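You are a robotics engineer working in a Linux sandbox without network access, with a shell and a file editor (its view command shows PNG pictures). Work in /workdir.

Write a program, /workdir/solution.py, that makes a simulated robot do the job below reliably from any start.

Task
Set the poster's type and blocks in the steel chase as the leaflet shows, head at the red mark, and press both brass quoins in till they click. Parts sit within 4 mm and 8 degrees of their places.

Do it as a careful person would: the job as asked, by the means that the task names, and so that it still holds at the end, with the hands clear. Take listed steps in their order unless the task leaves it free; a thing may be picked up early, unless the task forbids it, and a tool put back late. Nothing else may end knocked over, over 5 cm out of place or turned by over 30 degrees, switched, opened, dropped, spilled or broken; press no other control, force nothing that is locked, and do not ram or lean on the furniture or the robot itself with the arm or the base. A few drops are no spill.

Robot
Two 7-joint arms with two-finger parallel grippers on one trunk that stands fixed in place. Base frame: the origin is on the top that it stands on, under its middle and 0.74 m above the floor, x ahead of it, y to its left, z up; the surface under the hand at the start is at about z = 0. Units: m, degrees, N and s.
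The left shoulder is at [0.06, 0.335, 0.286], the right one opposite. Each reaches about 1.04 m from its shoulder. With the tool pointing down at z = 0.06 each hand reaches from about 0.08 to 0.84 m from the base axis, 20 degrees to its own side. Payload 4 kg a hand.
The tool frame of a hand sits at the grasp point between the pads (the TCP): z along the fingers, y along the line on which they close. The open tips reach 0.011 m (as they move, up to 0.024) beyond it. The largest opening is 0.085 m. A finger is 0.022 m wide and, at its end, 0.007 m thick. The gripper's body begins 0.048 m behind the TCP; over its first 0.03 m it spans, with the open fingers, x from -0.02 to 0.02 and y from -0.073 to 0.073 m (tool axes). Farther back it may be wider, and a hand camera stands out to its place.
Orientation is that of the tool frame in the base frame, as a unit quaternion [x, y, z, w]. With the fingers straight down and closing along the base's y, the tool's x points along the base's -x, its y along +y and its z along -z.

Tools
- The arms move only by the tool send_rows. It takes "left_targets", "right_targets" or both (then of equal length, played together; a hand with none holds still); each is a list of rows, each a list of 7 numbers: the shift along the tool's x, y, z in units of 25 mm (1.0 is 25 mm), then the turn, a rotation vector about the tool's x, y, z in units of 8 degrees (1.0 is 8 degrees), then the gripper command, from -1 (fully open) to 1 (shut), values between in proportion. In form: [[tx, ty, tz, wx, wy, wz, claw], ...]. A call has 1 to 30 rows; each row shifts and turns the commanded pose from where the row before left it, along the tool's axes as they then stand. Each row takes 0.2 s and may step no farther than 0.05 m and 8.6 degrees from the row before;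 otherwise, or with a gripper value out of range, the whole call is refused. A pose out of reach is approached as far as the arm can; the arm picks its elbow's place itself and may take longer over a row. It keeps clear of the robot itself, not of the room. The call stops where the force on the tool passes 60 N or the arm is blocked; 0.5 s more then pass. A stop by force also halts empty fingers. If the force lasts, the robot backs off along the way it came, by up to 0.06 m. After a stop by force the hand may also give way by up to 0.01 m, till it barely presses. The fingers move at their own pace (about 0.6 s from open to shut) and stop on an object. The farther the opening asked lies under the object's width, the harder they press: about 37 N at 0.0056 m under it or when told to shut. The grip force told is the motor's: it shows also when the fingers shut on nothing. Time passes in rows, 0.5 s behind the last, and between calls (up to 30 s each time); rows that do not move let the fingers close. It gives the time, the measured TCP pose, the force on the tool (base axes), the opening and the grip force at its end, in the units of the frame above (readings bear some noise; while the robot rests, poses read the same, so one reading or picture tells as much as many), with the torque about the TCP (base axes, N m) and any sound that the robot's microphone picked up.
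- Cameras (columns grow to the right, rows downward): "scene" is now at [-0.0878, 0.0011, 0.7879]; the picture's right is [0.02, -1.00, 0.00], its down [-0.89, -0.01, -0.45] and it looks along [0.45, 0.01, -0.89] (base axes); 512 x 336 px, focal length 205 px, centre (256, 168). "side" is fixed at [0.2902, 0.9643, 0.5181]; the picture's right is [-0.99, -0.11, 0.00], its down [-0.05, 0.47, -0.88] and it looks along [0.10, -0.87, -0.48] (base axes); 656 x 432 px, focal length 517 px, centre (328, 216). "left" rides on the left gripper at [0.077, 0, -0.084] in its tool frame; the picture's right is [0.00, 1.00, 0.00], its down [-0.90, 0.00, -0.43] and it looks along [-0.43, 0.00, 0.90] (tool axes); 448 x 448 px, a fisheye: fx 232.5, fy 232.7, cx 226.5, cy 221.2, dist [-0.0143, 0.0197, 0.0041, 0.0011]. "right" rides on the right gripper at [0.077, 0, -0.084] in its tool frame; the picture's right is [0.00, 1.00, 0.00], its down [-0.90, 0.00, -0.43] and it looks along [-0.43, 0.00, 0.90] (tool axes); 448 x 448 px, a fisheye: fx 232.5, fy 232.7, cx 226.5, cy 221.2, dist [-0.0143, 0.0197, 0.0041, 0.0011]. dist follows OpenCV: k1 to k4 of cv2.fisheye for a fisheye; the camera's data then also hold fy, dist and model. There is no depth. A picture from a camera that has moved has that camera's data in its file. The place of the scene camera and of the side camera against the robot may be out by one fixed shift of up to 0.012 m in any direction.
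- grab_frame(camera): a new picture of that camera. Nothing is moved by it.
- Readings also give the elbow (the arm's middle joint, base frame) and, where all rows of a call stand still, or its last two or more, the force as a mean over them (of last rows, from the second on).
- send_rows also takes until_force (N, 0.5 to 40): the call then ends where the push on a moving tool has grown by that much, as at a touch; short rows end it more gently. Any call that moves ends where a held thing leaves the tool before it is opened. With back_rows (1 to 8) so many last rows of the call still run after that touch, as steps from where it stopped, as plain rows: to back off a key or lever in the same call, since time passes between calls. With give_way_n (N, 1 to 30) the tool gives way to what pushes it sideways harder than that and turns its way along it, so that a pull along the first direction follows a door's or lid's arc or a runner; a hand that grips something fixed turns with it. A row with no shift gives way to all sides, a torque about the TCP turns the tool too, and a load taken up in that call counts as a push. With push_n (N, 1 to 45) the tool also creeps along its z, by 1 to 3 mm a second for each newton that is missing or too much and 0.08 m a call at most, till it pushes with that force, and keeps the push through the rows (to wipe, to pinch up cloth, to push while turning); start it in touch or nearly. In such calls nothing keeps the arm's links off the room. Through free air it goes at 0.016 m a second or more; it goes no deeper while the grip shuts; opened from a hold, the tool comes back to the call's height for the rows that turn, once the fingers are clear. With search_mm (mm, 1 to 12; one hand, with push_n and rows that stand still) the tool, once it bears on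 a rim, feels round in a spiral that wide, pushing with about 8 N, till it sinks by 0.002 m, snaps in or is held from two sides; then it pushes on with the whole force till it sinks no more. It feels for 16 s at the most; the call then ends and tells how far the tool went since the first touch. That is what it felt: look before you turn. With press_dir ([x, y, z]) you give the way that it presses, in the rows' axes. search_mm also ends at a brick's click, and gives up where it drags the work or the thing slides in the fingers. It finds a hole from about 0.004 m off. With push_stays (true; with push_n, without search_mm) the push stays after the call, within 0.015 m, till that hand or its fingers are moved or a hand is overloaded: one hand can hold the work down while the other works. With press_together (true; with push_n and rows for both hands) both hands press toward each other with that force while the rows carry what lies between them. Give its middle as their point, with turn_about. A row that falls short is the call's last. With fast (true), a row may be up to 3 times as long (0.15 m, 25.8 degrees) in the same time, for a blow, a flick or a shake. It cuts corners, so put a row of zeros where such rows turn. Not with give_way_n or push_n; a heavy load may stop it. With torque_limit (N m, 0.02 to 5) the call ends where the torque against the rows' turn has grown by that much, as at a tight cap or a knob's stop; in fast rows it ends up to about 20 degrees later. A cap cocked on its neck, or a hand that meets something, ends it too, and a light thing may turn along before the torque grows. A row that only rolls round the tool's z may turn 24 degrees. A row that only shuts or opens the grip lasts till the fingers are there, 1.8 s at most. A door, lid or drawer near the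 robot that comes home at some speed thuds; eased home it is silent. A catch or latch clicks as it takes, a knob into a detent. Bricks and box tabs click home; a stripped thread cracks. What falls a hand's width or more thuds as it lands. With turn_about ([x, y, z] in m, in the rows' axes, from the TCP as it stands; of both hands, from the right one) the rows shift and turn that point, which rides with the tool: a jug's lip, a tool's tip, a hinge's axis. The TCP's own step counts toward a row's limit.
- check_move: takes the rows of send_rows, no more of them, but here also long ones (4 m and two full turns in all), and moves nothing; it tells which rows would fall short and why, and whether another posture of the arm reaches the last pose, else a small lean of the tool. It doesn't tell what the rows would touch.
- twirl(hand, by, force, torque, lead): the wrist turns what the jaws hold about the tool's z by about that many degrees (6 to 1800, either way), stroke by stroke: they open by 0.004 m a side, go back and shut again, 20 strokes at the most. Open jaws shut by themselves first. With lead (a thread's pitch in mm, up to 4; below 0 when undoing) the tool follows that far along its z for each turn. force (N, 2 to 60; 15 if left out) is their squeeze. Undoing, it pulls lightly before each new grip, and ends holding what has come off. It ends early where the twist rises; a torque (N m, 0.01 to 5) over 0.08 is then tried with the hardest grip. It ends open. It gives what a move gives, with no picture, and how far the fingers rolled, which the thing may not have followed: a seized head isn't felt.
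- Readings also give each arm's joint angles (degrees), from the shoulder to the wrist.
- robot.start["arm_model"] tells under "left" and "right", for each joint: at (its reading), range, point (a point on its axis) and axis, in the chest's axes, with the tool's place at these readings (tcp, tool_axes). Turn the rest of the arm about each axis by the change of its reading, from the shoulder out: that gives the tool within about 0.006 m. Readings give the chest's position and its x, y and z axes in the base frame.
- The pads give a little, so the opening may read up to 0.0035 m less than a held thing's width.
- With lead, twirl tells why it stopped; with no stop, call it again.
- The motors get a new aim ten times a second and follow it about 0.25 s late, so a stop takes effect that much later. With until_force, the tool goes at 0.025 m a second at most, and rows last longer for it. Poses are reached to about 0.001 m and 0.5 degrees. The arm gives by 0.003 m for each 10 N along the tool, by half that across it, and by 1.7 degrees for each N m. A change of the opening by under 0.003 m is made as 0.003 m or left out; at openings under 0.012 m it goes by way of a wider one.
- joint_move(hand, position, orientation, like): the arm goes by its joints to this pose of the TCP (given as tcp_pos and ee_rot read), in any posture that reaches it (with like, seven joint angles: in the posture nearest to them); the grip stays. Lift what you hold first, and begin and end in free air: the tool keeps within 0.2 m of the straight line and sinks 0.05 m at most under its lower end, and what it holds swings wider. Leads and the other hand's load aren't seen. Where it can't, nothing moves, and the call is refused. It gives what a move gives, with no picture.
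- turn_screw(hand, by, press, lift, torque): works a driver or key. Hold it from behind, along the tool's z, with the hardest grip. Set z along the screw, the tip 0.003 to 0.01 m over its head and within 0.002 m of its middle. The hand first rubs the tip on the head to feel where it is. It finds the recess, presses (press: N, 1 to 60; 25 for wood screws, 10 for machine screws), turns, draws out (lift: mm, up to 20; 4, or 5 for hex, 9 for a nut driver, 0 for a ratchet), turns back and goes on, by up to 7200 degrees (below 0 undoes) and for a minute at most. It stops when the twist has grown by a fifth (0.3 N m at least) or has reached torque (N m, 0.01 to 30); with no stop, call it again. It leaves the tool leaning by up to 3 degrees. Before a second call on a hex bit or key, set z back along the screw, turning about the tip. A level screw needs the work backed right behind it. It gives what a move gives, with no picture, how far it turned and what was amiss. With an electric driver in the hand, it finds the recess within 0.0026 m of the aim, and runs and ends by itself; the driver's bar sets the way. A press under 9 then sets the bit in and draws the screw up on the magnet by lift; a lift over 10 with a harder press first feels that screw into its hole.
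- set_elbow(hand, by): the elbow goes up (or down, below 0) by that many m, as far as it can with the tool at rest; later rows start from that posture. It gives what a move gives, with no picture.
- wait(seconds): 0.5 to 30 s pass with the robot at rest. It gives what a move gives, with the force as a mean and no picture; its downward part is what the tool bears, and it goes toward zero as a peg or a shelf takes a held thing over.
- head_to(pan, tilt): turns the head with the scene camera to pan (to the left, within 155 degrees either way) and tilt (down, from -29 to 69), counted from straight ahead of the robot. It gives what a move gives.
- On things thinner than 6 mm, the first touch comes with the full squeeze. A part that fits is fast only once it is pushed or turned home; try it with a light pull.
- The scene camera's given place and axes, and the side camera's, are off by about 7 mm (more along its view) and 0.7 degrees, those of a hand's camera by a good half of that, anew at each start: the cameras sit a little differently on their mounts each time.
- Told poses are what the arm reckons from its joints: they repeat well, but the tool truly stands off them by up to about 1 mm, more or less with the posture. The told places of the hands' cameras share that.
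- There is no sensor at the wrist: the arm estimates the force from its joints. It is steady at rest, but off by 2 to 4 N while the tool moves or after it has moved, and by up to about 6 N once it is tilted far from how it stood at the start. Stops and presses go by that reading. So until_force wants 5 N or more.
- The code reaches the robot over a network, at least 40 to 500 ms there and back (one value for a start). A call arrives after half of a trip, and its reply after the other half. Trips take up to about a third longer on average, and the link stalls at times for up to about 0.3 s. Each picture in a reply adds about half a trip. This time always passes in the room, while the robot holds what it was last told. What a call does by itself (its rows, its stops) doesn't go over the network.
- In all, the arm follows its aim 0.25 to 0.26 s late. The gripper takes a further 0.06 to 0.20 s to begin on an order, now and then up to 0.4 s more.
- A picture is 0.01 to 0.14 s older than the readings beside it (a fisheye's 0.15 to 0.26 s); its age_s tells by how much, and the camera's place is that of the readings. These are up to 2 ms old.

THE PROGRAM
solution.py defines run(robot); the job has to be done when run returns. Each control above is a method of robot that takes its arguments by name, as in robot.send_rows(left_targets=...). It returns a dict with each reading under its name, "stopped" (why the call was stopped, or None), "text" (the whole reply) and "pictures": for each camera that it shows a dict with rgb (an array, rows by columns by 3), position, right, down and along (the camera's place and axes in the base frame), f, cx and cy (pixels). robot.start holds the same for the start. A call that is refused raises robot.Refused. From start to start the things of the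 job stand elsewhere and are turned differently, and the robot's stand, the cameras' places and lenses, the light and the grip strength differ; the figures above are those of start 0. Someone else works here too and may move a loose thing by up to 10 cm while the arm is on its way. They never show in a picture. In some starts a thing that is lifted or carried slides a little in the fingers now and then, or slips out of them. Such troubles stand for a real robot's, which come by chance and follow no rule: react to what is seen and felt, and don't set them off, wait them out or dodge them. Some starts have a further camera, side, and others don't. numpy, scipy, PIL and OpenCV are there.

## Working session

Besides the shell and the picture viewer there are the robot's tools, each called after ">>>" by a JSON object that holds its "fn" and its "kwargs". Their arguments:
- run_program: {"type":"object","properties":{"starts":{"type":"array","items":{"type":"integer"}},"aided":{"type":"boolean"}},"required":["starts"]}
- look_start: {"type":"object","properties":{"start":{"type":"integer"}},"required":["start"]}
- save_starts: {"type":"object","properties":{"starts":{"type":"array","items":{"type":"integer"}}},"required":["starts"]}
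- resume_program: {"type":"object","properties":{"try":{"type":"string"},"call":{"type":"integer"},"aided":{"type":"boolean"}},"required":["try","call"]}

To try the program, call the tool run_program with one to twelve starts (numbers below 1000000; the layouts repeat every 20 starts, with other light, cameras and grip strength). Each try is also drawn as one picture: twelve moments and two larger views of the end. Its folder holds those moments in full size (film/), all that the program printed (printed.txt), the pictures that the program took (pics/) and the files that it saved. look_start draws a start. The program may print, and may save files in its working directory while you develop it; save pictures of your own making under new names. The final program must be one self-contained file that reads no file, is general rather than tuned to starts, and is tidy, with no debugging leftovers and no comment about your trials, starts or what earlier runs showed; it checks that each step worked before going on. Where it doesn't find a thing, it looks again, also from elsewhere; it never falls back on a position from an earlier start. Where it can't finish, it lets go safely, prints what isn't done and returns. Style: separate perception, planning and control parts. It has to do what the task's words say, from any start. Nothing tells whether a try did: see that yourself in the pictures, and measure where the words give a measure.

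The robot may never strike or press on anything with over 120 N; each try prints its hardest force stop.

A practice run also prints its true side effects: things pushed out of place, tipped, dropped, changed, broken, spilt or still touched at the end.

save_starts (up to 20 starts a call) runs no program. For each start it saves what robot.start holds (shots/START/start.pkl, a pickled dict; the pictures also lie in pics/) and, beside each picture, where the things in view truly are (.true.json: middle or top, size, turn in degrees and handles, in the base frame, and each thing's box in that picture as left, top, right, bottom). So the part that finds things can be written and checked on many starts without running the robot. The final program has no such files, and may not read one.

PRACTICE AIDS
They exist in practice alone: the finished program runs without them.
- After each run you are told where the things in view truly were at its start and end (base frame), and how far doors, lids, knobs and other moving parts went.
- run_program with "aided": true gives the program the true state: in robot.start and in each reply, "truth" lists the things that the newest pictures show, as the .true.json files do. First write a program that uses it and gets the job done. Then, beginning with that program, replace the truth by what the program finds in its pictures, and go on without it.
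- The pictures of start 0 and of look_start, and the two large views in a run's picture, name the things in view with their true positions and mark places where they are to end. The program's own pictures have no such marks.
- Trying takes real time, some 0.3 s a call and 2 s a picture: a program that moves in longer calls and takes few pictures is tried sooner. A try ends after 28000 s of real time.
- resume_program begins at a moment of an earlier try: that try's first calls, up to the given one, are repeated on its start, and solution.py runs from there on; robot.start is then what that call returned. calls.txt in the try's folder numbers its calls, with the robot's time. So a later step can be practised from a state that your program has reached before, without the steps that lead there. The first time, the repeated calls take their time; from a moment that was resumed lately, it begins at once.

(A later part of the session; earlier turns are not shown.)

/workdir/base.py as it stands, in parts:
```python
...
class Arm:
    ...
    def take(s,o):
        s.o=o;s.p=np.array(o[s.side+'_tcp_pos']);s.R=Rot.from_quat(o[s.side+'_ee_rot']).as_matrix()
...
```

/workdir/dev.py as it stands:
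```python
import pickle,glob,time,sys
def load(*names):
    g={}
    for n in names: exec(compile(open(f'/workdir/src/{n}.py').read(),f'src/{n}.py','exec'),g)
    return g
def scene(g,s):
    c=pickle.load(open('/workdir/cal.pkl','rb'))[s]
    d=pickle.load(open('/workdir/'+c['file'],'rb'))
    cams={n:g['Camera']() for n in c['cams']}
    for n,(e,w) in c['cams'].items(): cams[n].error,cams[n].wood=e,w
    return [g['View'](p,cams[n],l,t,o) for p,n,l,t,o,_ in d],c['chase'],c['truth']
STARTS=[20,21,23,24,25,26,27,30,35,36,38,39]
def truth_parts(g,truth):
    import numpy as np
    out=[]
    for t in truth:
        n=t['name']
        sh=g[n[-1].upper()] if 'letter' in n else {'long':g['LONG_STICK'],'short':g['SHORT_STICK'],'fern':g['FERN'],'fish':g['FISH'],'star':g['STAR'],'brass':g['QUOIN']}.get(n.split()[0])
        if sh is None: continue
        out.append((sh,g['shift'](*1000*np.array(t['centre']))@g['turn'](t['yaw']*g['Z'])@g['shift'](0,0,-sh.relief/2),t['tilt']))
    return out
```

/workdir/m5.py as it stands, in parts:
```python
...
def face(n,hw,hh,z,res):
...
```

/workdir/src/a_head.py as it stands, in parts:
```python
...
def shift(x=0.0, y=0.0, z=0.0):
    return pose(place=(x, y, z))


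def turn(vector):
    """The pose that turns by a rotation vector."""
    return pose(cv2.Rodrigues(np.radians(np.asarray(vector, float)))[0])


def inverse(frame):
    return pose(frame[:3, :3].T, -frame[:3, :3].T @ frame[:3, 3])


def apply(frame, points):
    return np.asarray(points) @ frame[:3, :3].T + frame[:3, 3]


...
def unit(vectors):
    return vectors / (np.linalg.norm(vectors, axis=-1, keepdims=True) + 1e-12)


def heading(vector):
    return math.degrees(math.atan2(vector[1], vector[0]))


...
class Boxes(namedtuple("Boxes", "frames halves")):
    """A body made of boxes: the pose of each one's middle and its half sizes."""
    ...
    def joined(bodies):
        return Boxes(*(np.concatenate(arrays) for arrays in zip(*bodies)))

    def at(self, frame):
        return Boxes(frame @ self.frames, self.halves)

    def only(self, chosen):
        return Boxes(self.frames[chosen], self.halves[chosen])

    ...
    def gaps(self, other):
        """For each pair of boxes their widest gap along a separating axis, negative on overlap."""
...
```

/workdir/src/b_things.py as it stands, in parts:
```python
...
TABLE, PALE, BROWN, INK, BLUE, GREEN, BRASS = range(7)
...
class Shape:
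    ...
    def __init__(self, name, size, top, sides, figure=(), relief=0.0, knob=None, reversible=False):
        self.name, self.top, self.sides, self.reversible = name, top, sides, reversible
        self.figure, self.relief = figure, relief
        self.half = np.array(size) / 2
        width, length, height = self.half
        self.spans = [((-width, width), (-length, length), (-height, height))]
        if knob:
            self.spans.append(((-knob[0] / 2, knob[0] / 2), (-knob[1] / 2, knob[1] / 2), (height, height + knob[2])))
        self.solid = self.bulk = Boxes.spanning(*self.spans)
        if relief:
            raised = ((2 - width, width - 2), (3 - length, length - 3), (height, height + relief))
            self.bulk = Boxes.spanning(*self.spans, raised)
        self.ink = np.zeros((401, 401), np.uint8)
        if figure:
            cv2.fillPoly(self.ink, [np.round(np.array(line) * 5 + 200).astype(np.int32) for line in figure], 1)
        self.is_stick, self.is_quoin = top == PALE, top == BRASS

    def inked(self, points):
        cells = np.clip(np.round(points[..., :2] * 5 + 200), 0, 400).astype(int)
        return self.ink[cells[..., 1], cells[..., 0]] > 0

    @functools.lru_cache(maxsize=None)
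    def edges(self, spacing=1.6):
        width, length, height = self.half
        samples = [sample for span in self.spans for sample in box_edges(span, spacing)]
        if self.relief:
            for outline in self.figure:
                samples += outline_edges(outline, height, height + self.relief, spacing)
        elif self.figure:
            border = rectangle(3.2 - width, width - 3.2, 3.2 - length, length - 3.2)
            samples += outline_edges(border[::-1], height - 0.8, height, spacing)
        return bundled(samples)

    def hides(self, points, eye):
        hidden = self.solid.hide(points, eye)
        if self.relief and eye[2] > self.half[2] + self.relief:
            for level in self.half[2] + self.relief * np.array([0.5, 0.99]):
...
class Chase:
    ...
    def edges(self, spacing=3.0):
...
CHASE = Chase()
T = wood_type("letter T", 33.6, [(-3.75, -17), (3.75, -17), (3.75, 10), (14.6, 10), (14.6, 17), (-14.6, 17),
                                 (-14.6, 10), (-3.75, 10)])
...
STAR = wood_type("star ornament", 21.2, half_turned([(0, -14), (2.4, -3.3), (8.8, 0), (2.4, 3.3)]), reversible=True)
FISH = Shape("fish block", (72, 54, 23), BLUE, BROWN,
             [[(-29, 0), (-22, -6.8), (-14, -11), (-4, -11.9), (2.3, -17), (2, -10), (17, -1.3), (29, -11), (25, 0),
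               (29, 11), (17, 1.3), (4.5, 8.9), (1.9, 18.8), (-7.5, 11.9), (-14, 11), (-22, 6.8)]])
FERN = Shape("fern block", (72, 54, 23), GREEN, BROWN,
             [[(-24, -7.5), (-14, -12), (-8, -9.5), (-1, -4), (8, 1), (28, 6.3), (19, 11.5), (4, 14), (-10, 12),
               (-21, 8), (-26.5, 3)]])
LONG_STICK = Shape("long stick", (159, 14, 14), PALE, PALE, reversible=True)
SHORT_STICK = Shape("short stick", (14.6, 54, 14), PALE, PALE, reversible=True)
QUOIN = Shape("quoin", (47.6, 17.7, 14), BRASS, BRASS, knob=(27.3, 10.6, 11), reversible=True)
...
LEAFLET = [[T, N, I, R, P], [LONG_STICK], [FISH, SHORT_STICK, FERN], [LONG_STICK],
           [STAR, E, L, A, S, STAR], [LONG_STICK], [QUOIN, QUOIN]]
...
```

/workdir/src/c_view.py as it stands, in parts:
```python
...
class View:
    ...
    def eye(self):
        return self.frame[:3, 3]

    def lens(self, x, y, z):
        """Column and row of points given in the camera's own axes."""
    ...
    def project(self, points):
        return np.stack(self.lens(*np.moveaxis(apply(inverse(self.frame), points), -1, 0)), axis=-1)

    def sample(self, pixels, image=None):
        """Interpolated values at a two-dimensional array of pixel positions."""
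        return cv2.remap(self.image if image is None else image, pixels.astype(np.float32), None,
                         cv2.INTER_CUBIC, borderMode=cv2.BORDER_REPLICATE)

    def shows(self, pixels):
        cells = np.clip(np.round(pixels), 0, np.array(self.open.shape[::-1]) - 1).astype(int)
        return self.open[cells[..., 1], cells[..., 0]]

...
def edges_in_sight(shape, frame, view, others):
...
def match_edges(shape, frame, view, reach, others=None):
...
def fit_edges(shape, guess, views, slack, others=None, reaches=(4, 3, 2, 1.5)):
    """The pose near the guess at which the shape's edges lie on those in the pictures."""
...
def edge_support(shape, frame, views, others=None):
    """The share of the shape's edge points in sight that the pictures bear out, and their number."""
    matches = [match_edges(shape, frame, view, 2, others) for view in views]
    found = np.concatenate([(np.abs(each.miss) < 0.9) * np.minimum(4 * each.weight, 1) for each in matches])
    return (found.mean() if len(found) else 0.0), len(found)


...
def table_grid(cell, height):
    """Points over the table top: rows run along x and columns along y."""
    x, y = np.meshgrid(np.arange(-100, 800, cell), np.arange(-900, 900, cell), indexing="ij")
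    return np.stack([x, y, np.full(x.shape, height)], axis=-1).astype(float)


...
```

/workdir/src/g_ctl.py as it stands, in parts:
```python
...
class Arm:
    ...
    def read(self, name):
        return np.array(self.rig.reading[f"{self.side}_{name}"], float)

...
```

View /workdir/v/a.png

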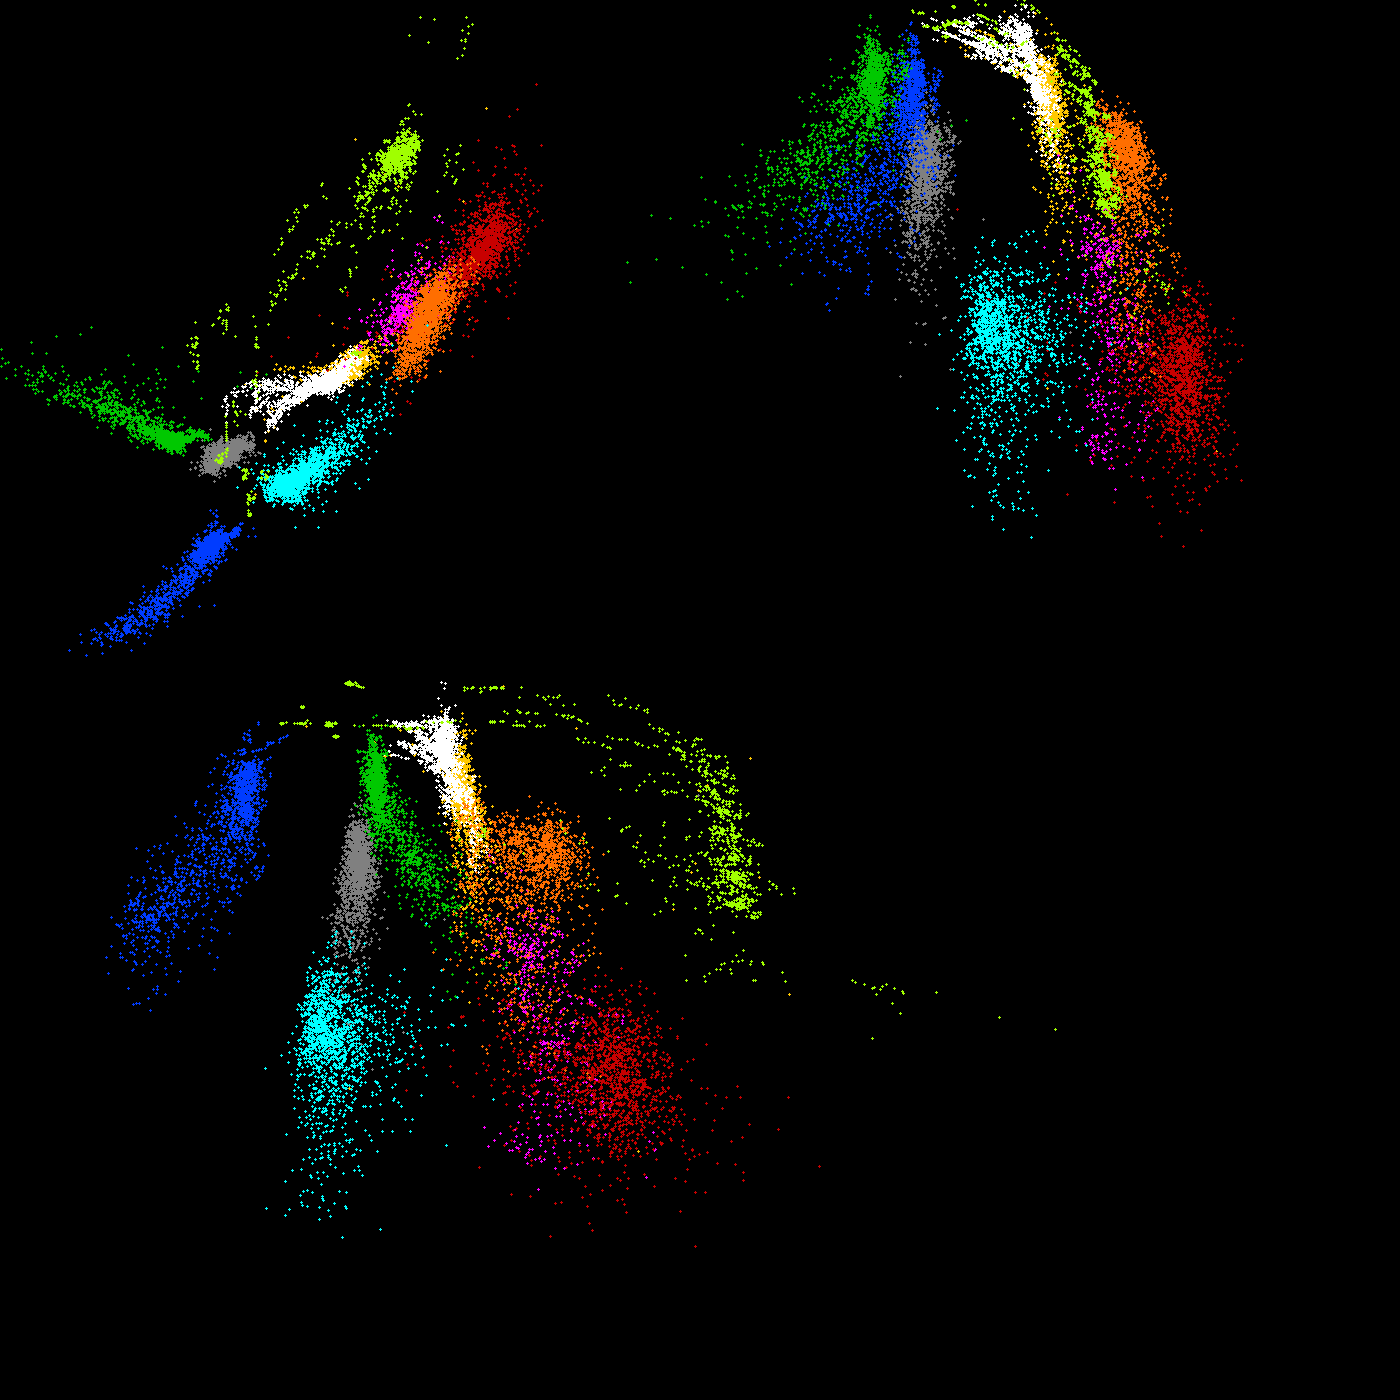

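```bash
cd /workdir && cat > src/d_find.py <<'E'
# ---- Finding the parts ----

# Each material's shades as a line through (red over green, green over blue, brightness), all as
# logarithms and with the board's wood rendered as WOOD.
WOOD = np.array([200, 168, 118], np.float32)
PALETTE = {
    TABLE: [(-0.04, 0.11, -0.8), (-0.04, 0.12, -0.2)],
    PALE: [(0.18, 0.37, -0.6), (0.16, 0.33, 0.1), (0.02, 0.25, 0.28)],
    BROWN: [(0.27, 0.35, -0.5), (0.31, 0.5, -0.2), (0.39, 0.64, -1.1), (0.28, 0.48, -1.3)],
    INK: [(0.06, 0.04, -0.85), (0.12, 0.1, -1.5)],
    BLUE: [(-0.05, -0.1, 0.1), (-0.21, -0.33, -0.55)],
    GREEN: [(-0.13, 0.15, 0.15), (-0.35, 0.31, -0.5)],
    BRASS: [(-0.04, 0.3, 0.38), (0.06, 0.52, 0.35), (0.22, 0.8, 0.1), (0.27, 0.88, -0.6), (0.35, 1.1, -1.2)]}
SHADE_SPREAD = np.array([0.035, 0.06, 0.25], np.float32)

Sighting = namedtuple("Sighting", "quality shape frame")


@functools.lru_cache(maxsize=24)
def materials(view):
    """For each pixel, how likely it shows each material of the palette."""
    light = cv2.GaussianBlur(view.image, (0, 0), 0.6) * WOOD / view.camera.wood + 10
    red, green, blue = np.moveaxis(np.log(light / (WOOD[1] + 10)), -1, 0)
    shades = np.stack([red - green, green - blue, green], axis=-1) / SHADE_SPREAD
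    square, likely = (shades ** 2).sum(2), []
    for line in PALETTE.values():
        line, nearest = np.array(line, np.float32) / SHADE_SPREAD, np.inf
        for start, way in zip(line, np.diff(line, axis=0)):
            along = shades @ way - start @ way
            share = np.clip(along / (way @ way), 0, 1)
            nearest = np.minimum(nearest, start @ start - shades @ (2 * start) + share * (share * (way @ way) - 2 * along))
        likely.append(np.exp(-np.minimum(square + nearest, 60) / 2))
    return np.stack(likely, axis=-1) / (sum(likely) + 0.004)[..., None]


def edge_field(image, blur):
    """Thin edges, smoothed to a height of one, as complex numbers whose angle is twice their direction."""
    smooth = cv2.GaussianBlur(image, (0, 0), 0.8)
    level = 4 * (cv2.blur(smooth.mean(2), (5, 5)) + 25)
    across, down = (cv2.Sobel(smooth, cv2.CV_32F, *order) / level[..., None] for order in ((1, 0), (0, 1)))
    doubled = -((across + 1j * down) ** 2).sum(2)
    thin = cv2.Canny((2000 * across).astype(np.int16), (2000 * down).astype(np.int16), 30, 30, L2gradient=True) > 0
    field = thin * np.clip((np.sqrt(np.abs(doubled)) - 0.035) / 0.06, 0, 1) * doubled / (np.abs(doubled) + 1e-9)
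    return (ndimage.gaussian_filter(field, blur) * 2.4 * blur).astype(np.complex64)


@functools.lru_cache(maxsize=24)
def picture_edges(view):
    return edge_field(view.image, 1.5)


def likeness(shape, frames, views):
    """For each pose, how well the pictures show the shape's materials and its edges there (0 to 1 each)."""
    (points, normals, material, area), edges = shape.surface(), shape.edges(6)
    everything = np.vstack([points, edges.points, edges.points + edges.along]).T.astype(np.float32)
    first, second = len(points), len(points) + len(edges.points)
    sums = np.zeros((4, len(frames)))
    for view in views:
        seen = (inverse(view.frame) @ frames).astype(np.float32)
        columns, rows = view.lens(*(seen[:, :3, :3] @ everything + seen[:, :3, 3:]).transpose(1, 0, 2))
        height, width = view.open.shape
        cells = (np.clip(rows[:, :second] + 0.5, 0, height - 1).astype(int) * width
                 + np.clip(columns[:, :second] + 0.5, 0, width - 1).astype(int))
        shown = view.open.take(cells) / np.linalg.norm(seen[:, :3, 3], axis=1, keepdims=True)
        toward = unit(-np.einsum("kij,ki->kj", seen[:, :3, :3], seen[:, :3, 3]))
        weight = np.maximum(toward @ normals.T - 0.15, 0) * area * shown[:, :first]
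        agreement = materials(view).take(cells[:, :first] * len(PALETTE) + material)
        faces = (toward @ edges.face.T > 0).astype(int) + (toward @ edges.other_face.T > 0)
        visible = (faces + edges.outer > 1) * shown[:, first:]
        course = columns[:, second:] - columns[:, first:second] - 1j * (rows[:, second:] - rows[:, first:second])
        support = (picture_edges(view).take(cells[:, first:]) * course ** 2).real / (np.abs(course) ** 2 + 1e-6)
        sums += [each.sum(1) for each in (weight * agreement, visible * support, weight, visible)]
    return sums[:2] / (sums[2:] + 1e-3)


def settled(shape, frames, ground):
    """The poses raised or lowered until the shape's lowest corner is at the given height."""
    frames = frames.copy()
    frames[..., 2, 3] = ground - (frames[..., 2, :3] @ shape.bulk.points().reshape(-1, 3).T).min(-1)
    return frames


def climb(shape, frames, views):
    """Improves on the best of the poses by ever smaller random changes."""
    random = np.random.default_rng(0)
    spread = np.array([2.5, 2.5, 3, *(np.minimum(7, 170 / np.hypot(*np.delete(shape.half, i))) for i in range(3))])
    for scale in (1, 1, 0.7, 0.5, 0.35):
        steps = random.normal(size=(14, len(frames), 6)) * spread * scale
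        changes = np.tile(np.eye(4), (15, len(frames), 1, 1))
        changes[1:, :, :3, 3] = steps[..., :3]
        changes[1:, :, :3, :3] = Rotation.from_rotvec(
            steps[..., 3:].reshape(-1, 3), degrees=True).as_matrix().reshape(14, -1, 3, 3)
        frames = (frames @ changes).reshape(-1, 4, 4)
        frames = frames[np.argsort(-likeness(shape, frames, views).sum(0))[:5]]
    return frames[0]


def figure_match(shape, frame, views):
    """How well the dark parts of the top follow the shape's figure, from -1 to 1."""
    points, normals, _, _ = shape.surface()
    points = points[(normals[:, 2] > 0) & (np.abs(points[:, :2]) < shape.half[:2] - 5).all(1)]
    shade, inked = [], []
    for view in views:
        pixels = view.project(apply(frame, points))
        shown = view.shows(pixels)
        if shown.any():
            red = np.log(np.maximum(view.sample(pixels[None])[0, shown, 0], 5))
            shade += list(red.mean() - red)
            inked += list(shape.inked(points[shown]))
    return np.corrcoef(shade + [0, 1], inked + [1, 0])[0, 1]


def examine(shape, guess, views, others, slack=(3, 3, 3, 6, 6, 6)):
    """Fits the shape near the guess and rates the fit from 0 to 1."""
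    frame = fit_edges(shape, guess, views, slack, others)
    if shape.figure and not shape.relief:
        frame = max(frame, frame @ turn(180 * Z), key=lambda way: figure_match(shape, way, views))
    support, count = edge_support(shape, frame, views, others)
    return Sighting(support * min(count / 40, 1) * math.sqrt(likeness(shape, frame[None], views)[0, 0]), shape, frame)


def best_views(views, point, count=4):
    """The nearest views that show the point and what lies round it."""
    ring = point + 18 * np.array([X, Y, -X, -Y])
    showing = [view for view in views if view.shows(view.project(ring)).sum() > 2]
    showing.sort(key=lambda view: np.linalg.norm(view.eye - point))
    return [view for view in showing[:count] if np.linalg.norm(view.eye - point) < 460]


def identify(shapes, guess, views, others, ground):
    """Sightings of those of the shapes that might lie about where the guess is, in any posture."""
    lattice, sightings = np.linspace(-6, 6, 4), []
    for rarity in range(3):
        tries = []
        for shape in shapes:
            yaws = (-5, 0, 5) if shape.is_stick else range(0, 360, 15)
            places = np.array([guess @ shift(x, y) @ turn(yaw * Z) for x in lattice for y in lattice for yaw in yaws])
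            for posture in shape.postures[rarity]:
                frames = settled(shape, places @ posture, ground)
                scores = likeness(shape, frames, views).sum(0)
                tries.append((scores.max(), shape, frames[np.argsort(-scores)[:8]]))
        for _, shape, frames in sorted(tries, key=lambda each: -each[0])[:4]:
            sightings.append(examine(shape, climb(shape, frames, views), views, others))
        if max(sighting.quality for sighting in sightings) > 0.8:
            break
    return sightings


class Plan:
    """Several pictures merged into a map of what shows at one height over the table."""

    CELL = 2

    def __init__(self, views, height):
        self.grid = table_grid(self.CELL, height)
        self.materials = self.edges = self.weight = 0
        for view in views:
            pixels = view.project(self.grid).astype(np.float32)
            steepness = (view.eye[2] - height) / np.linalg.norm(view.eye - self.grid, axis=2)
            weight = (view.shows(pixels) * (steepness > 0.5) * steepness ** 4).astype(np.float32)
            self.materials += weight[..., None] * cv2.remap(materials(view), pixels, None, cv2.INTER_NEAREST)
            self.edges += weight * edge_field(view.sample(pixels), 1.0)
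            self.weight += weight
        self.materials /= self.weight[..., None] + 0.02
        self.edges /= self.weight + 0.02

    def cells(self, points):
        return np.round((points[..., :2] - self.grid[0, 0, :2]) / self.CELL).astype(np.int32)

    def covered(self, boxes, margin):
        mask = np.zeros(self.weight.shape, np.uint8)
        for corners in Boxes(boxes.frames, boxes.halves + margin).points():
            cv2.fillConvexPoly(mask, cv2.convexHull(self.cells(corners)[:, ::-1]), 1)
        return mask > 0

    def rectangles(self, half, kinds, allowed):
        """Poses of rectangles of the given materials, the most convincing first."""
        reach = int(np.hypot(*half) / self.CELL) + 2
        x, y = self.CELL * np.mgrid[-reach:reach + 1, -reach:reach + 1]
        layers = self.materials[..., kinds].sum(2), self.edges.real.copy(), self.edges.imag.copy()
        yaws, scores = np.arange(0, 180, min(15, 260 / max(half))), []
        for yaw in np.radians(yaws):
            local = (x + 1j * y) * np.exp(-1j * yaw)
            beyond = np.abs(local.real) - half[0], np.abs(local.imag) - half[1]
            inside = np.maximum(*beyond) < 0
            ends, sides = (np.maximum(1 - np.abs(a) / self.CELL, 0) * (b < 0) for a, b in (beyond, beyond[::-1]))
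            course = np.cos(2 * yaw) * layers[1] - np.sin(2 * yaw) * layers[2]
            filled = cv2.filter2D(layers[0], -1, inside / inside.sum())
            outlined = cv2.filter2D(course.astype(np.float32), -1, (ends - sides) / (ends + sides).sum())
            scores.append(filled * (np.maximum(outlined, 0) + (0 if PALE in kinds else 0.3)))
        best = np.max(scores, axis=0) * allowed
        peaks = np.argwhere((best == ndimage.maximum_filter(best, 11)) & (best > 0.12))
        peaks = sorted(map(tuple, peaks), key=lambda peak: -best[peak])
        return [shift(*self.grid[peak]) @ turn(yaws[np.argmax([score[peak] for score in scores])] * Z)
                for peak in peaks[:60]]


# Shapes that look alike from above, with the half size and materials of what shows.
FAMILIES = [((FISH,), (36, 27), [BLUE]), ((FERN,), (36, 27), [GREEN]),
            ((T, N, I, R, P, E, L, A, S, STAR), (13, 20), [BROWN, INK]), ((QUOIN,), (22, 9), [BRASS]),
            ((LONG_STICK,), (79, 7), [PALE]), ((SHORT_STICK,), (7, 27), [PALE]), ((FISH, FERN), (32, 14), [BROWN])]
CREDIBLE = 0.62


def find_parts(wanted, views, known, near=None, ground=4.0):
    """Sightings of the wanted shapes, clear of the known boxes and, if given, near a point."""
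    plan, wanted, found = Plan(views, ground + 17), list(wanted), []
    allowed = True if near is None else np.linalg.norm((plan.grid - near)[..., :2], axis=2) < 150
    for family, half, kinds in FAMILIES:
        shapes = [shape for shape in family if shape in wanted]
        if not shapes:
            continue
        sightings, misses, standing = [], 0, known.only(known.halves[:, 2] > 3)
        count, taken = sum(shape in family for shape in wanted), plan.covered(standing, 0) & (ground < 12)
        for guess in plan.rectangles(half, kinds, allowed & ~taken):
            nearest = best_views(views, guess[:3, 3])
            if count and misses < 5 and nearest and not taken[tuple(plan.cells(guess[:3, 3]))]:
                here = identify(shapes, guess, nearest, known, ground)
                best = max(here, key=lambda sighting: sighting.quality)
                sightings += here
                count, misses = (count - 1, misses) if best.quality > 0.78 else (count, misses + 1)
                taken |= plan.covered(best.shape.solid.at(best.frame), 2) & (best.quality > CREDIBLE)
        for sighting in sorted(sightings, key=lambda each: -each.quality):
            body = sighting.shape.solid.at(sighting.frame)
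            if sighting.quality > CREDIBLE and sighting.shape in wanted and body.gaps(known).min() > -3:
                wanted.remove(sighting.shape)
                found.append(sighting)
                known = Boxes.joined([known, body])
    return found


E
python3 - <<'E'
s=open('/workdir/src/b_things.py').read()
s=s.replace('''        self.is_stick, self.is_quoin = top == PALE, top == BRASS
''','''        self.is_stick, self.is_quoin = top == PALE, top == BRASS
        ways = (90,) if reversible else (90, -90)
        lengthwise, crosswise = (X, Y) if width > length else (Y, X)
        self.postures = [[np.eye(4)], [], []] if self.is_stick else [
            [np.eye(4)], [turn(way * lengthwise) for way in ways], [turn(way * crosswise) for way in ways + (180,)]]

    @functools.lru_cache(maxsize=None)
    def surface(self):
        """Points spread over the faces, with their normals, materials and shares of the area."""
        samples = []
        for span, axis, side in itertools.product(self.spans, range(3), (0, 1)):
            on_top = (axis, side) == (2, 1)
            spacing = 3.3 if on_top and self.figure else 7.0
            ticks = [np.linspace(low, high, 2 * round((high - low) / spacing) + 1)[1::2] for low, high in span]
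            ticks[axis] = [span[axis][side]]
            for point in np.array(list(itertools.product(*ticks))):
                raised = on_top and self.relief > 0 and self.inked(point)
                samples.append((point + raised * self.relief * Z, np.eye(3)[axis] * (2 * side - 1),
                                INK if raised else self.top if on_top else self.sides, spacing ** 2))
        return tuple(np.array(column) for column in zip(*samples))
''')
open('/workdir/src/b_things.py','w').write(s)
E
cat > t2.py <<'E'
from dev import *
g=load('a_head','b_things','c_view','d_find');globals().update(g)
QP=pickle.load(open('quoins.pkl','rb'))
verbose='-v' in sys.argv
idf=g['identify'];log=[]
def spy(*a):
    r=idf(*a);log.append((a[1][:2,3],sorted([(round(float(x.quality),2),x.shape.name.split()[-1 if 'letter' in x.shape.name else 0],round(float(x.frame[2,2]),1)) for x in r])[::-1][:3]));return r
g['identify']=spy
for s in [int(a) for a in sys.argv[1:] if a.isdigit()] or STARTS:
    V,ch,tr=scene(g,s);parts=truth_parts(g,tr);log.clear()
    t=time.time();F=find_parts(sum(LEAFLET,[]),V[1:],CHASE.solid.at(ch));t=time.time()-t
    errs=[];bad=[]
    for sh,f,tl in parts:
        c=[x for x in F if x.shape is sh]
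        if not c: bad.append(('miss',sh.name));continue
        x=min(c,key=lambda x:np.linalg.norm((x.frame-f)[:3,3]))
        d=np.linalg.norm((x.frame-f)[:3,3]);m=180 if sh.reversible else 360
        a=abs((heading(x.frame[:3,0])-heading(f[:3,0])+m/2)%m-m/2);dt=abs(np.degrees(np.arccos(min(1,x.frame[2,2])))-tl)
        if tl>60: a=0;d-=1.5
        errs.append((d,a,dt))
        if d>2 or a>3 or dt>4: bad.append((sh.name,round(d,1),round(a),round(dt),tl,round(float(x.quality),2)))
    for p in QP[s]:
        if min([np.linalg.norm((x.frame[:3,3]-p)[:2]) for x in F if x.shape is QUOIN]+[99])>12: bad.append(('quoin',p))
    print(s,len(F),'t',round(t,1),'n',len(log),'minq',[(round(float(x.quality),2),x.shape.name) for x in sorted(F,key=lambda x:x.quality)[:2]],np.round(np.median(errs,0),1),bad,flush=True)
    if verbose:
        for l in log: print('   ',*l)
E
python3 t2.py 20 -v
```

```text
20 13 t 16.5 n 14 minq [(0.66, 'letter P'), (0.67, 'letter T')] [1.4 0.2 1.2] [('miss', 'letter R'), ('miss', 'letter I'), ('miss', 'letter N'), ('star ornament', np.float64(2.2), 1, 180, 0, 0.74), ('miss', 'letter S'), ('miss', 'letter A'), ('miss', 'letter L')]
    [ 234. -190.] [(0.91, 'fish', 1.0)]
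    [216. -86.] [(0.77, 'fern', 1.0), (0.3, 'fern', -1.0), (0.29, 'fern', 0.6)]
    [490. 498.] [(0.67, 'T', 1.0), (0.62, 'T', -1.0), (0.56, 'P', -1.0)]
    [432. 364.] [(0.74, 'star', -1.0), (0.72, 'star', 1.0), (0.67, 'star', 0.0)]
    [536. 362.] [(0.7, 'star', -1.0), (0.69, 'star', 1.0), (0.66, 'star', -0.1)]
    [374. 380.] [(0.67, 'E', 1.0), (0.61, 'L', 1.0), (0.6, 'L', -1.0)]
    [372. 306.] [(0.66, 'P', 1.0), (0.58, 'P', -1.0), (0.56, 'T', -1.0)]
    [ 316. -214.] [(0.85, 'quoin', 0.0), (0.53, 'quoin', 1.0)]
    [332. 626.] [(0.71, 'quoin', -0.9), (0.54, 'quoin', 0.7), (0.48, 'quoin', 0.4)]
    [ 486. -292.] [(0.85, 'quoin', -0.0), (0.6, 'quoin', 1.0)]
    [ 422. -130.] [(0.96, 'long', 1.0)]
    [ 480. -130.] [(0.94, 'long', 1.0)]
    [ 366. -118.] [(0.93, 'long', 1.0)]
    [ 318. -324.] [(0.9, 'short', 1.0)]
```

```bash
cd /workdir && cat > t3.py <<'E'
from dev import *
g=load('a_head','b_things','c_view','d_find');globals().update(g)
ims=[]
for s in (20,21,24,39):
    V,ch,tr=scene(g,s);parts=truth_parts(g,tr);row=[];row2=[];o=[]
    for sh,f,tl in parts:
        if tl or not sh.relief: continue
        vs=best_views(V[1:],f[:3,3]);f2=fit_edges(sh,f,vs,(3,3,3,6,6,6))
        o.append(f"{sh.name[-1]} {edge_support(sh,f2,vs)[0]:.2f} {likeness(sh,f2[None],vs)[:,0].round(2)} {figure_match(sh,f2@shift(0,0,2.5),vs):.2f} dz{f2[2,3]-f[2,3]:.1f}")
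        v=vs[1];c=v.project(f[:3,3]).astype(int);K=4
        im=cv2.resize(v.image[c[1]-28:c[1]+28,c[0]-28:c[0]+28],None,fx=K,fy=K,interpolation=cv2.INTER_CUBIC).clip(0,255).astype(np.uint8)
        m=match_edges(sh,f2,v,2)
        for p,ms,w in zip(v.project(m.points),m.miss,m.weight): cv2.circle(im,tuple(((p-c+28.5)*K).astype(int).tolist()),1,(0,255,0) if abs(ms)<.9 and w>.15 else (255,0,0),-1)
        pal=np.array([(128,128,128),(255,230,150),(200,80,0),(0,0,90),(0,0,255),(0,255,0),(255,255,0)])
        row.append(im);row2.append(cv2.resize((materials(v)[c[1]-28:c[1]+28,c[0]-28:c[0]+28]@pal).astype(np.uint8),None,fx=K,fy=K))
    print(s,*o,sep='\n  ');ims+=[np.hstack(row[:6]),np.hstack(row2[:6])]
cv2.imwrite('v/a.png',np.vstack(ims[:6])[...,::-1])
E
python3 t3.py
```

```text
20
  P 0.76 [0.77 0.72] 0.71 dz0.1
  R 0.86 [0.62 0.71] 0.68 dz-1.9
  I 0.80 [0.76 0.56] -0.76 dz-0.3
  N 0.76 [0.78 0.69] 0.80 dz-0.4
  T 0.75 [0.78 0.66] 0.75 dz-1.2
  t 0.78 [0.85 0.58] 0.60 dz1.0
  S 0.87 [0.81 0.66] 0.71 dz0.8
  A 0.77 [0.83 0.6 ] 0.54 dz0.4
  L 0.68 [0.82 0.66] 0.73 dz-2.5
  E 0.76 [0.78 0.68] 0.82 dz-0.6
21
  P 0.92 [0.8  0.82] 0.69 dz-0.8
  R 0.94 [0.78 0.78] 0.21 dz-0.4
  N 0.90 [0.82 0.75] 0.71 dz-0.4
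  T 0.95 [0.86 0.77] 0.74 dz-0.9
  t 0.97 [0.86 0.74] 0.58 dz-0.5
  S 0.96 [0.88 0.86] 0.61 dz-0.1
  A 0.98 [0.84 0.8 ] 0.47 dz-0.4
  L 0.95 [0.87 0.74] 0.70 dz-0.5
  E 0.92 [0.75 0.78] 0.89 dz-0.3Traceback (most recent call last):
  File "/workdir/t3.py", line 11, in <module>
    im=cv2.resize(v.image[c[1]-28:c[1]+28,c[0]-28:c[0]+28],None,fx=K,fy=K,interpolation=cv2.INTER_CUBIC).clip(0,255).astype(np.uint8)
       ~~~~~~~~~~^^^^^^^^^^^^^^^^^^^^^^^^^^^^^^^^^^^^^^^^^^^^^^^^^^^^^^^^^^^^^^^^^^^^^^^^^^^^^^^^^^^^^^^
cv2.error: OpenCV(4.12.0) /io/opencv/modules/imgproc/src/resize.cpp:4208: error: (-215:Assertion failed) !ssize.empty() in function 'resize'
```

View /workdir/v/a.png

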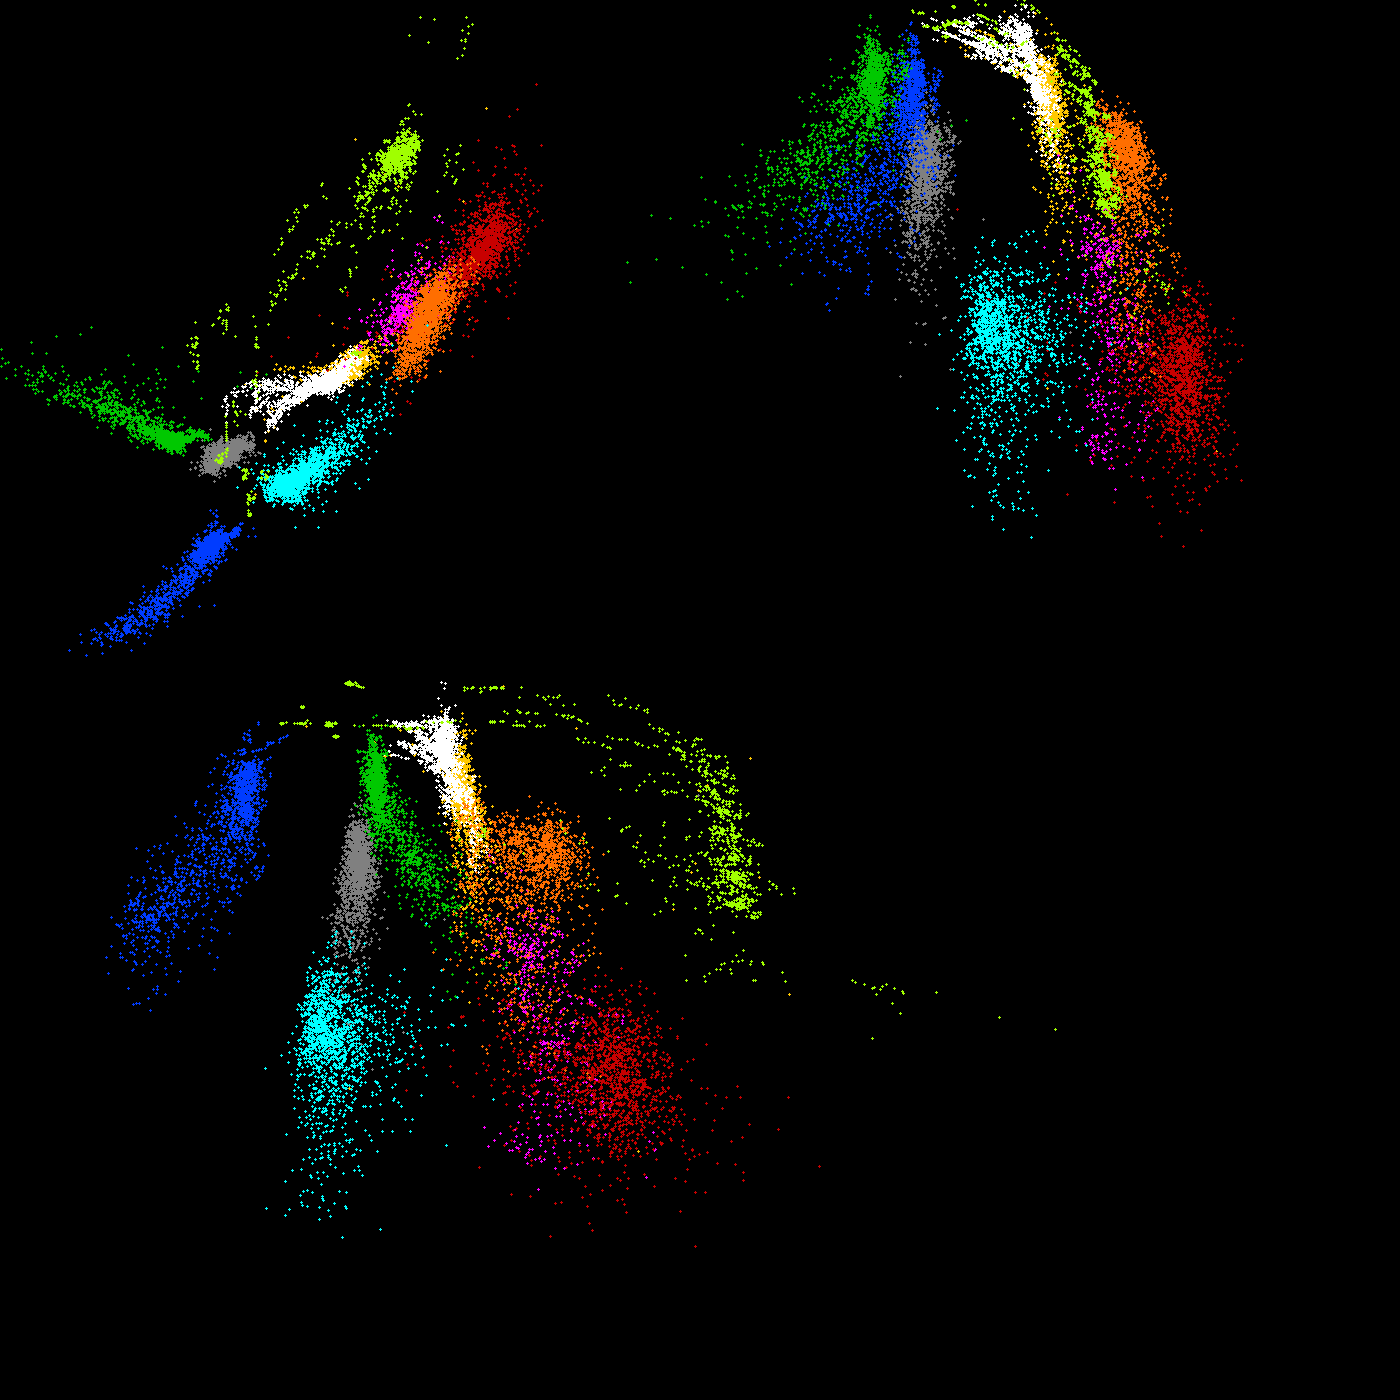

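```bash
cd /workdir && sed -i 's/c=v.project(f\[:3,3\]).astype(int)/c=v.project(f[:3,3]).astype(int).clip(28,419)/; s/print(s,\*o,sep=.\\n  .);//' t3.py && python3 t3.py
```

```text
(no output)
```

View /workdir/v/a.png

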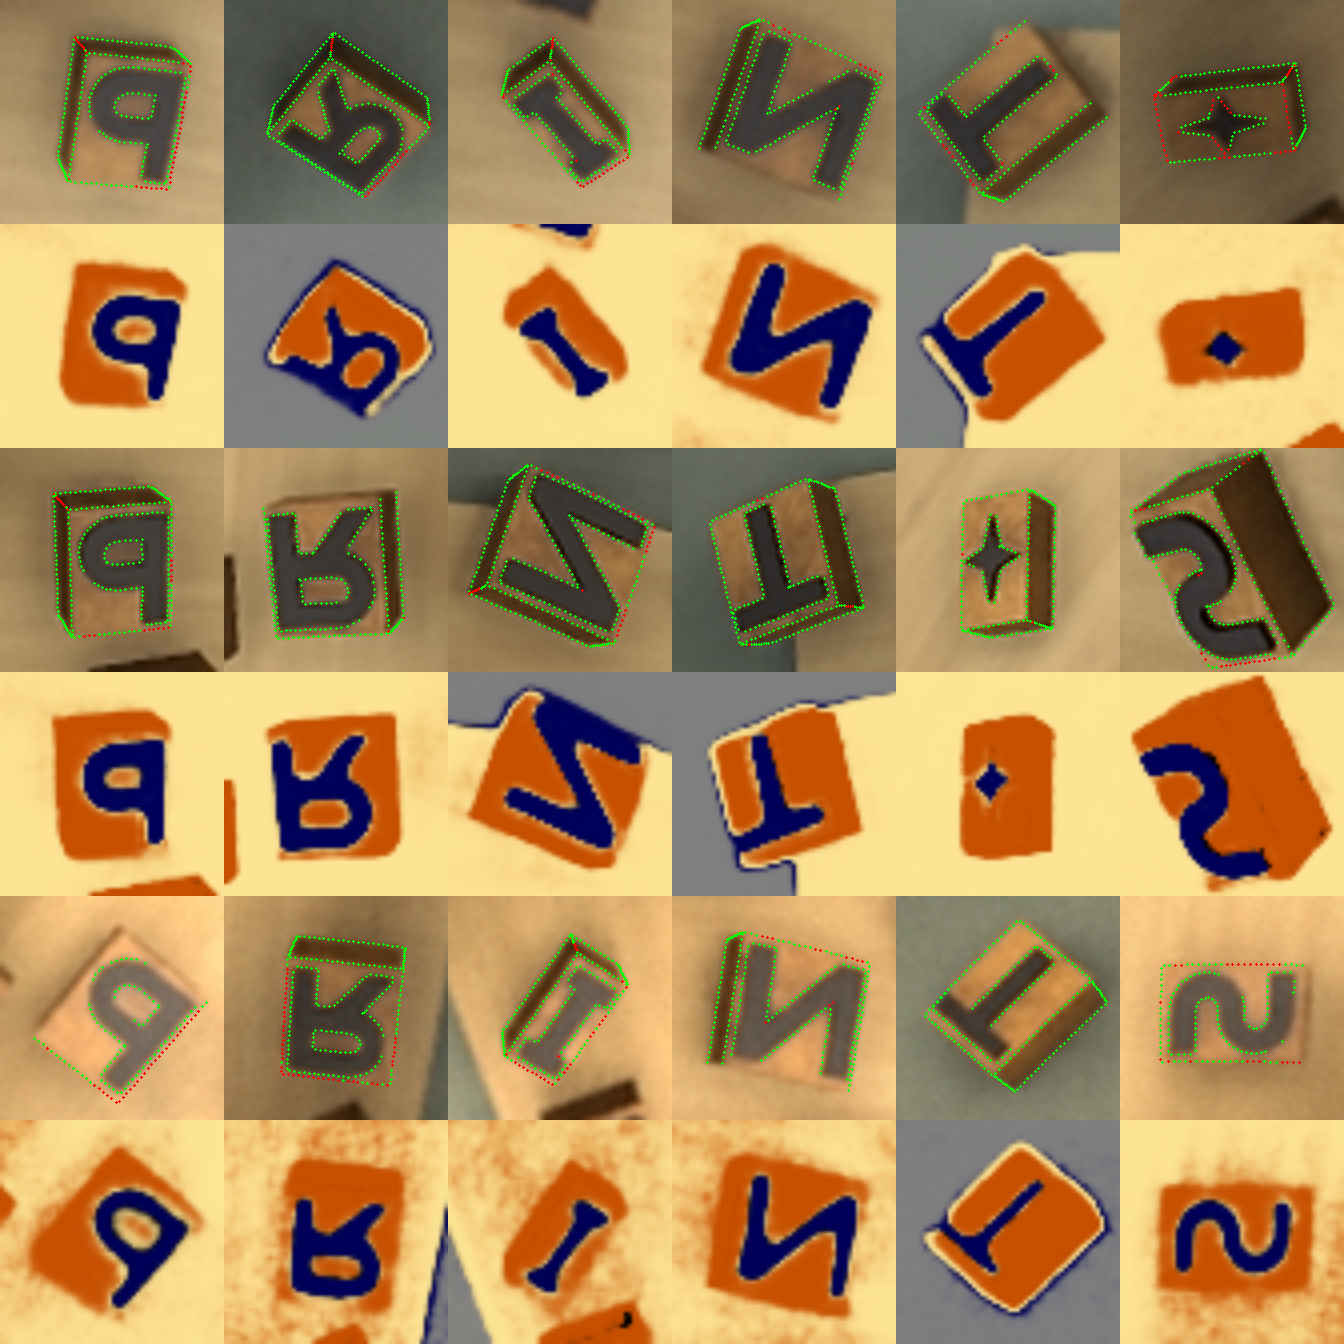

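```bash
cd /workdir && cat > t4.py <<'E'
from dev import *
g=load('a_head','b_things','c_view','d_find');globals().update(g)
V,ch,tr=scene(g,21);parts=truth_parts(g,tr)
for sh,f,tl in parts[:5]:
    vs=best_views(V[1:],f[:3,3])
    print(sh.name,(np.abs(sh.edges().dark).sum(1)>0).sum()//2,[(int((np.abs(edges_in_sight(sh,f,v,None)[2]).sum(1)>0).sum()),len(edges_in_sight(sh,f,v,None)[2])) for v in vs])
E
python3 t4.py
```

```text
letter P 96 [(95, 266), (92, 263), (86, 186), (74, 220)]
letter R 117 [(94, 180), (113, 222), (95, 220), (112, 252)]
letter I 68 [(59, 130), (67, 214), (67, 182), (65, 212)]
letter N 128 [(111, 190), (126, 309), (124, 286), (57, 182)]
letter T 79 [(58, 104), (79, 223), (78, 247), (77, 246)]
```

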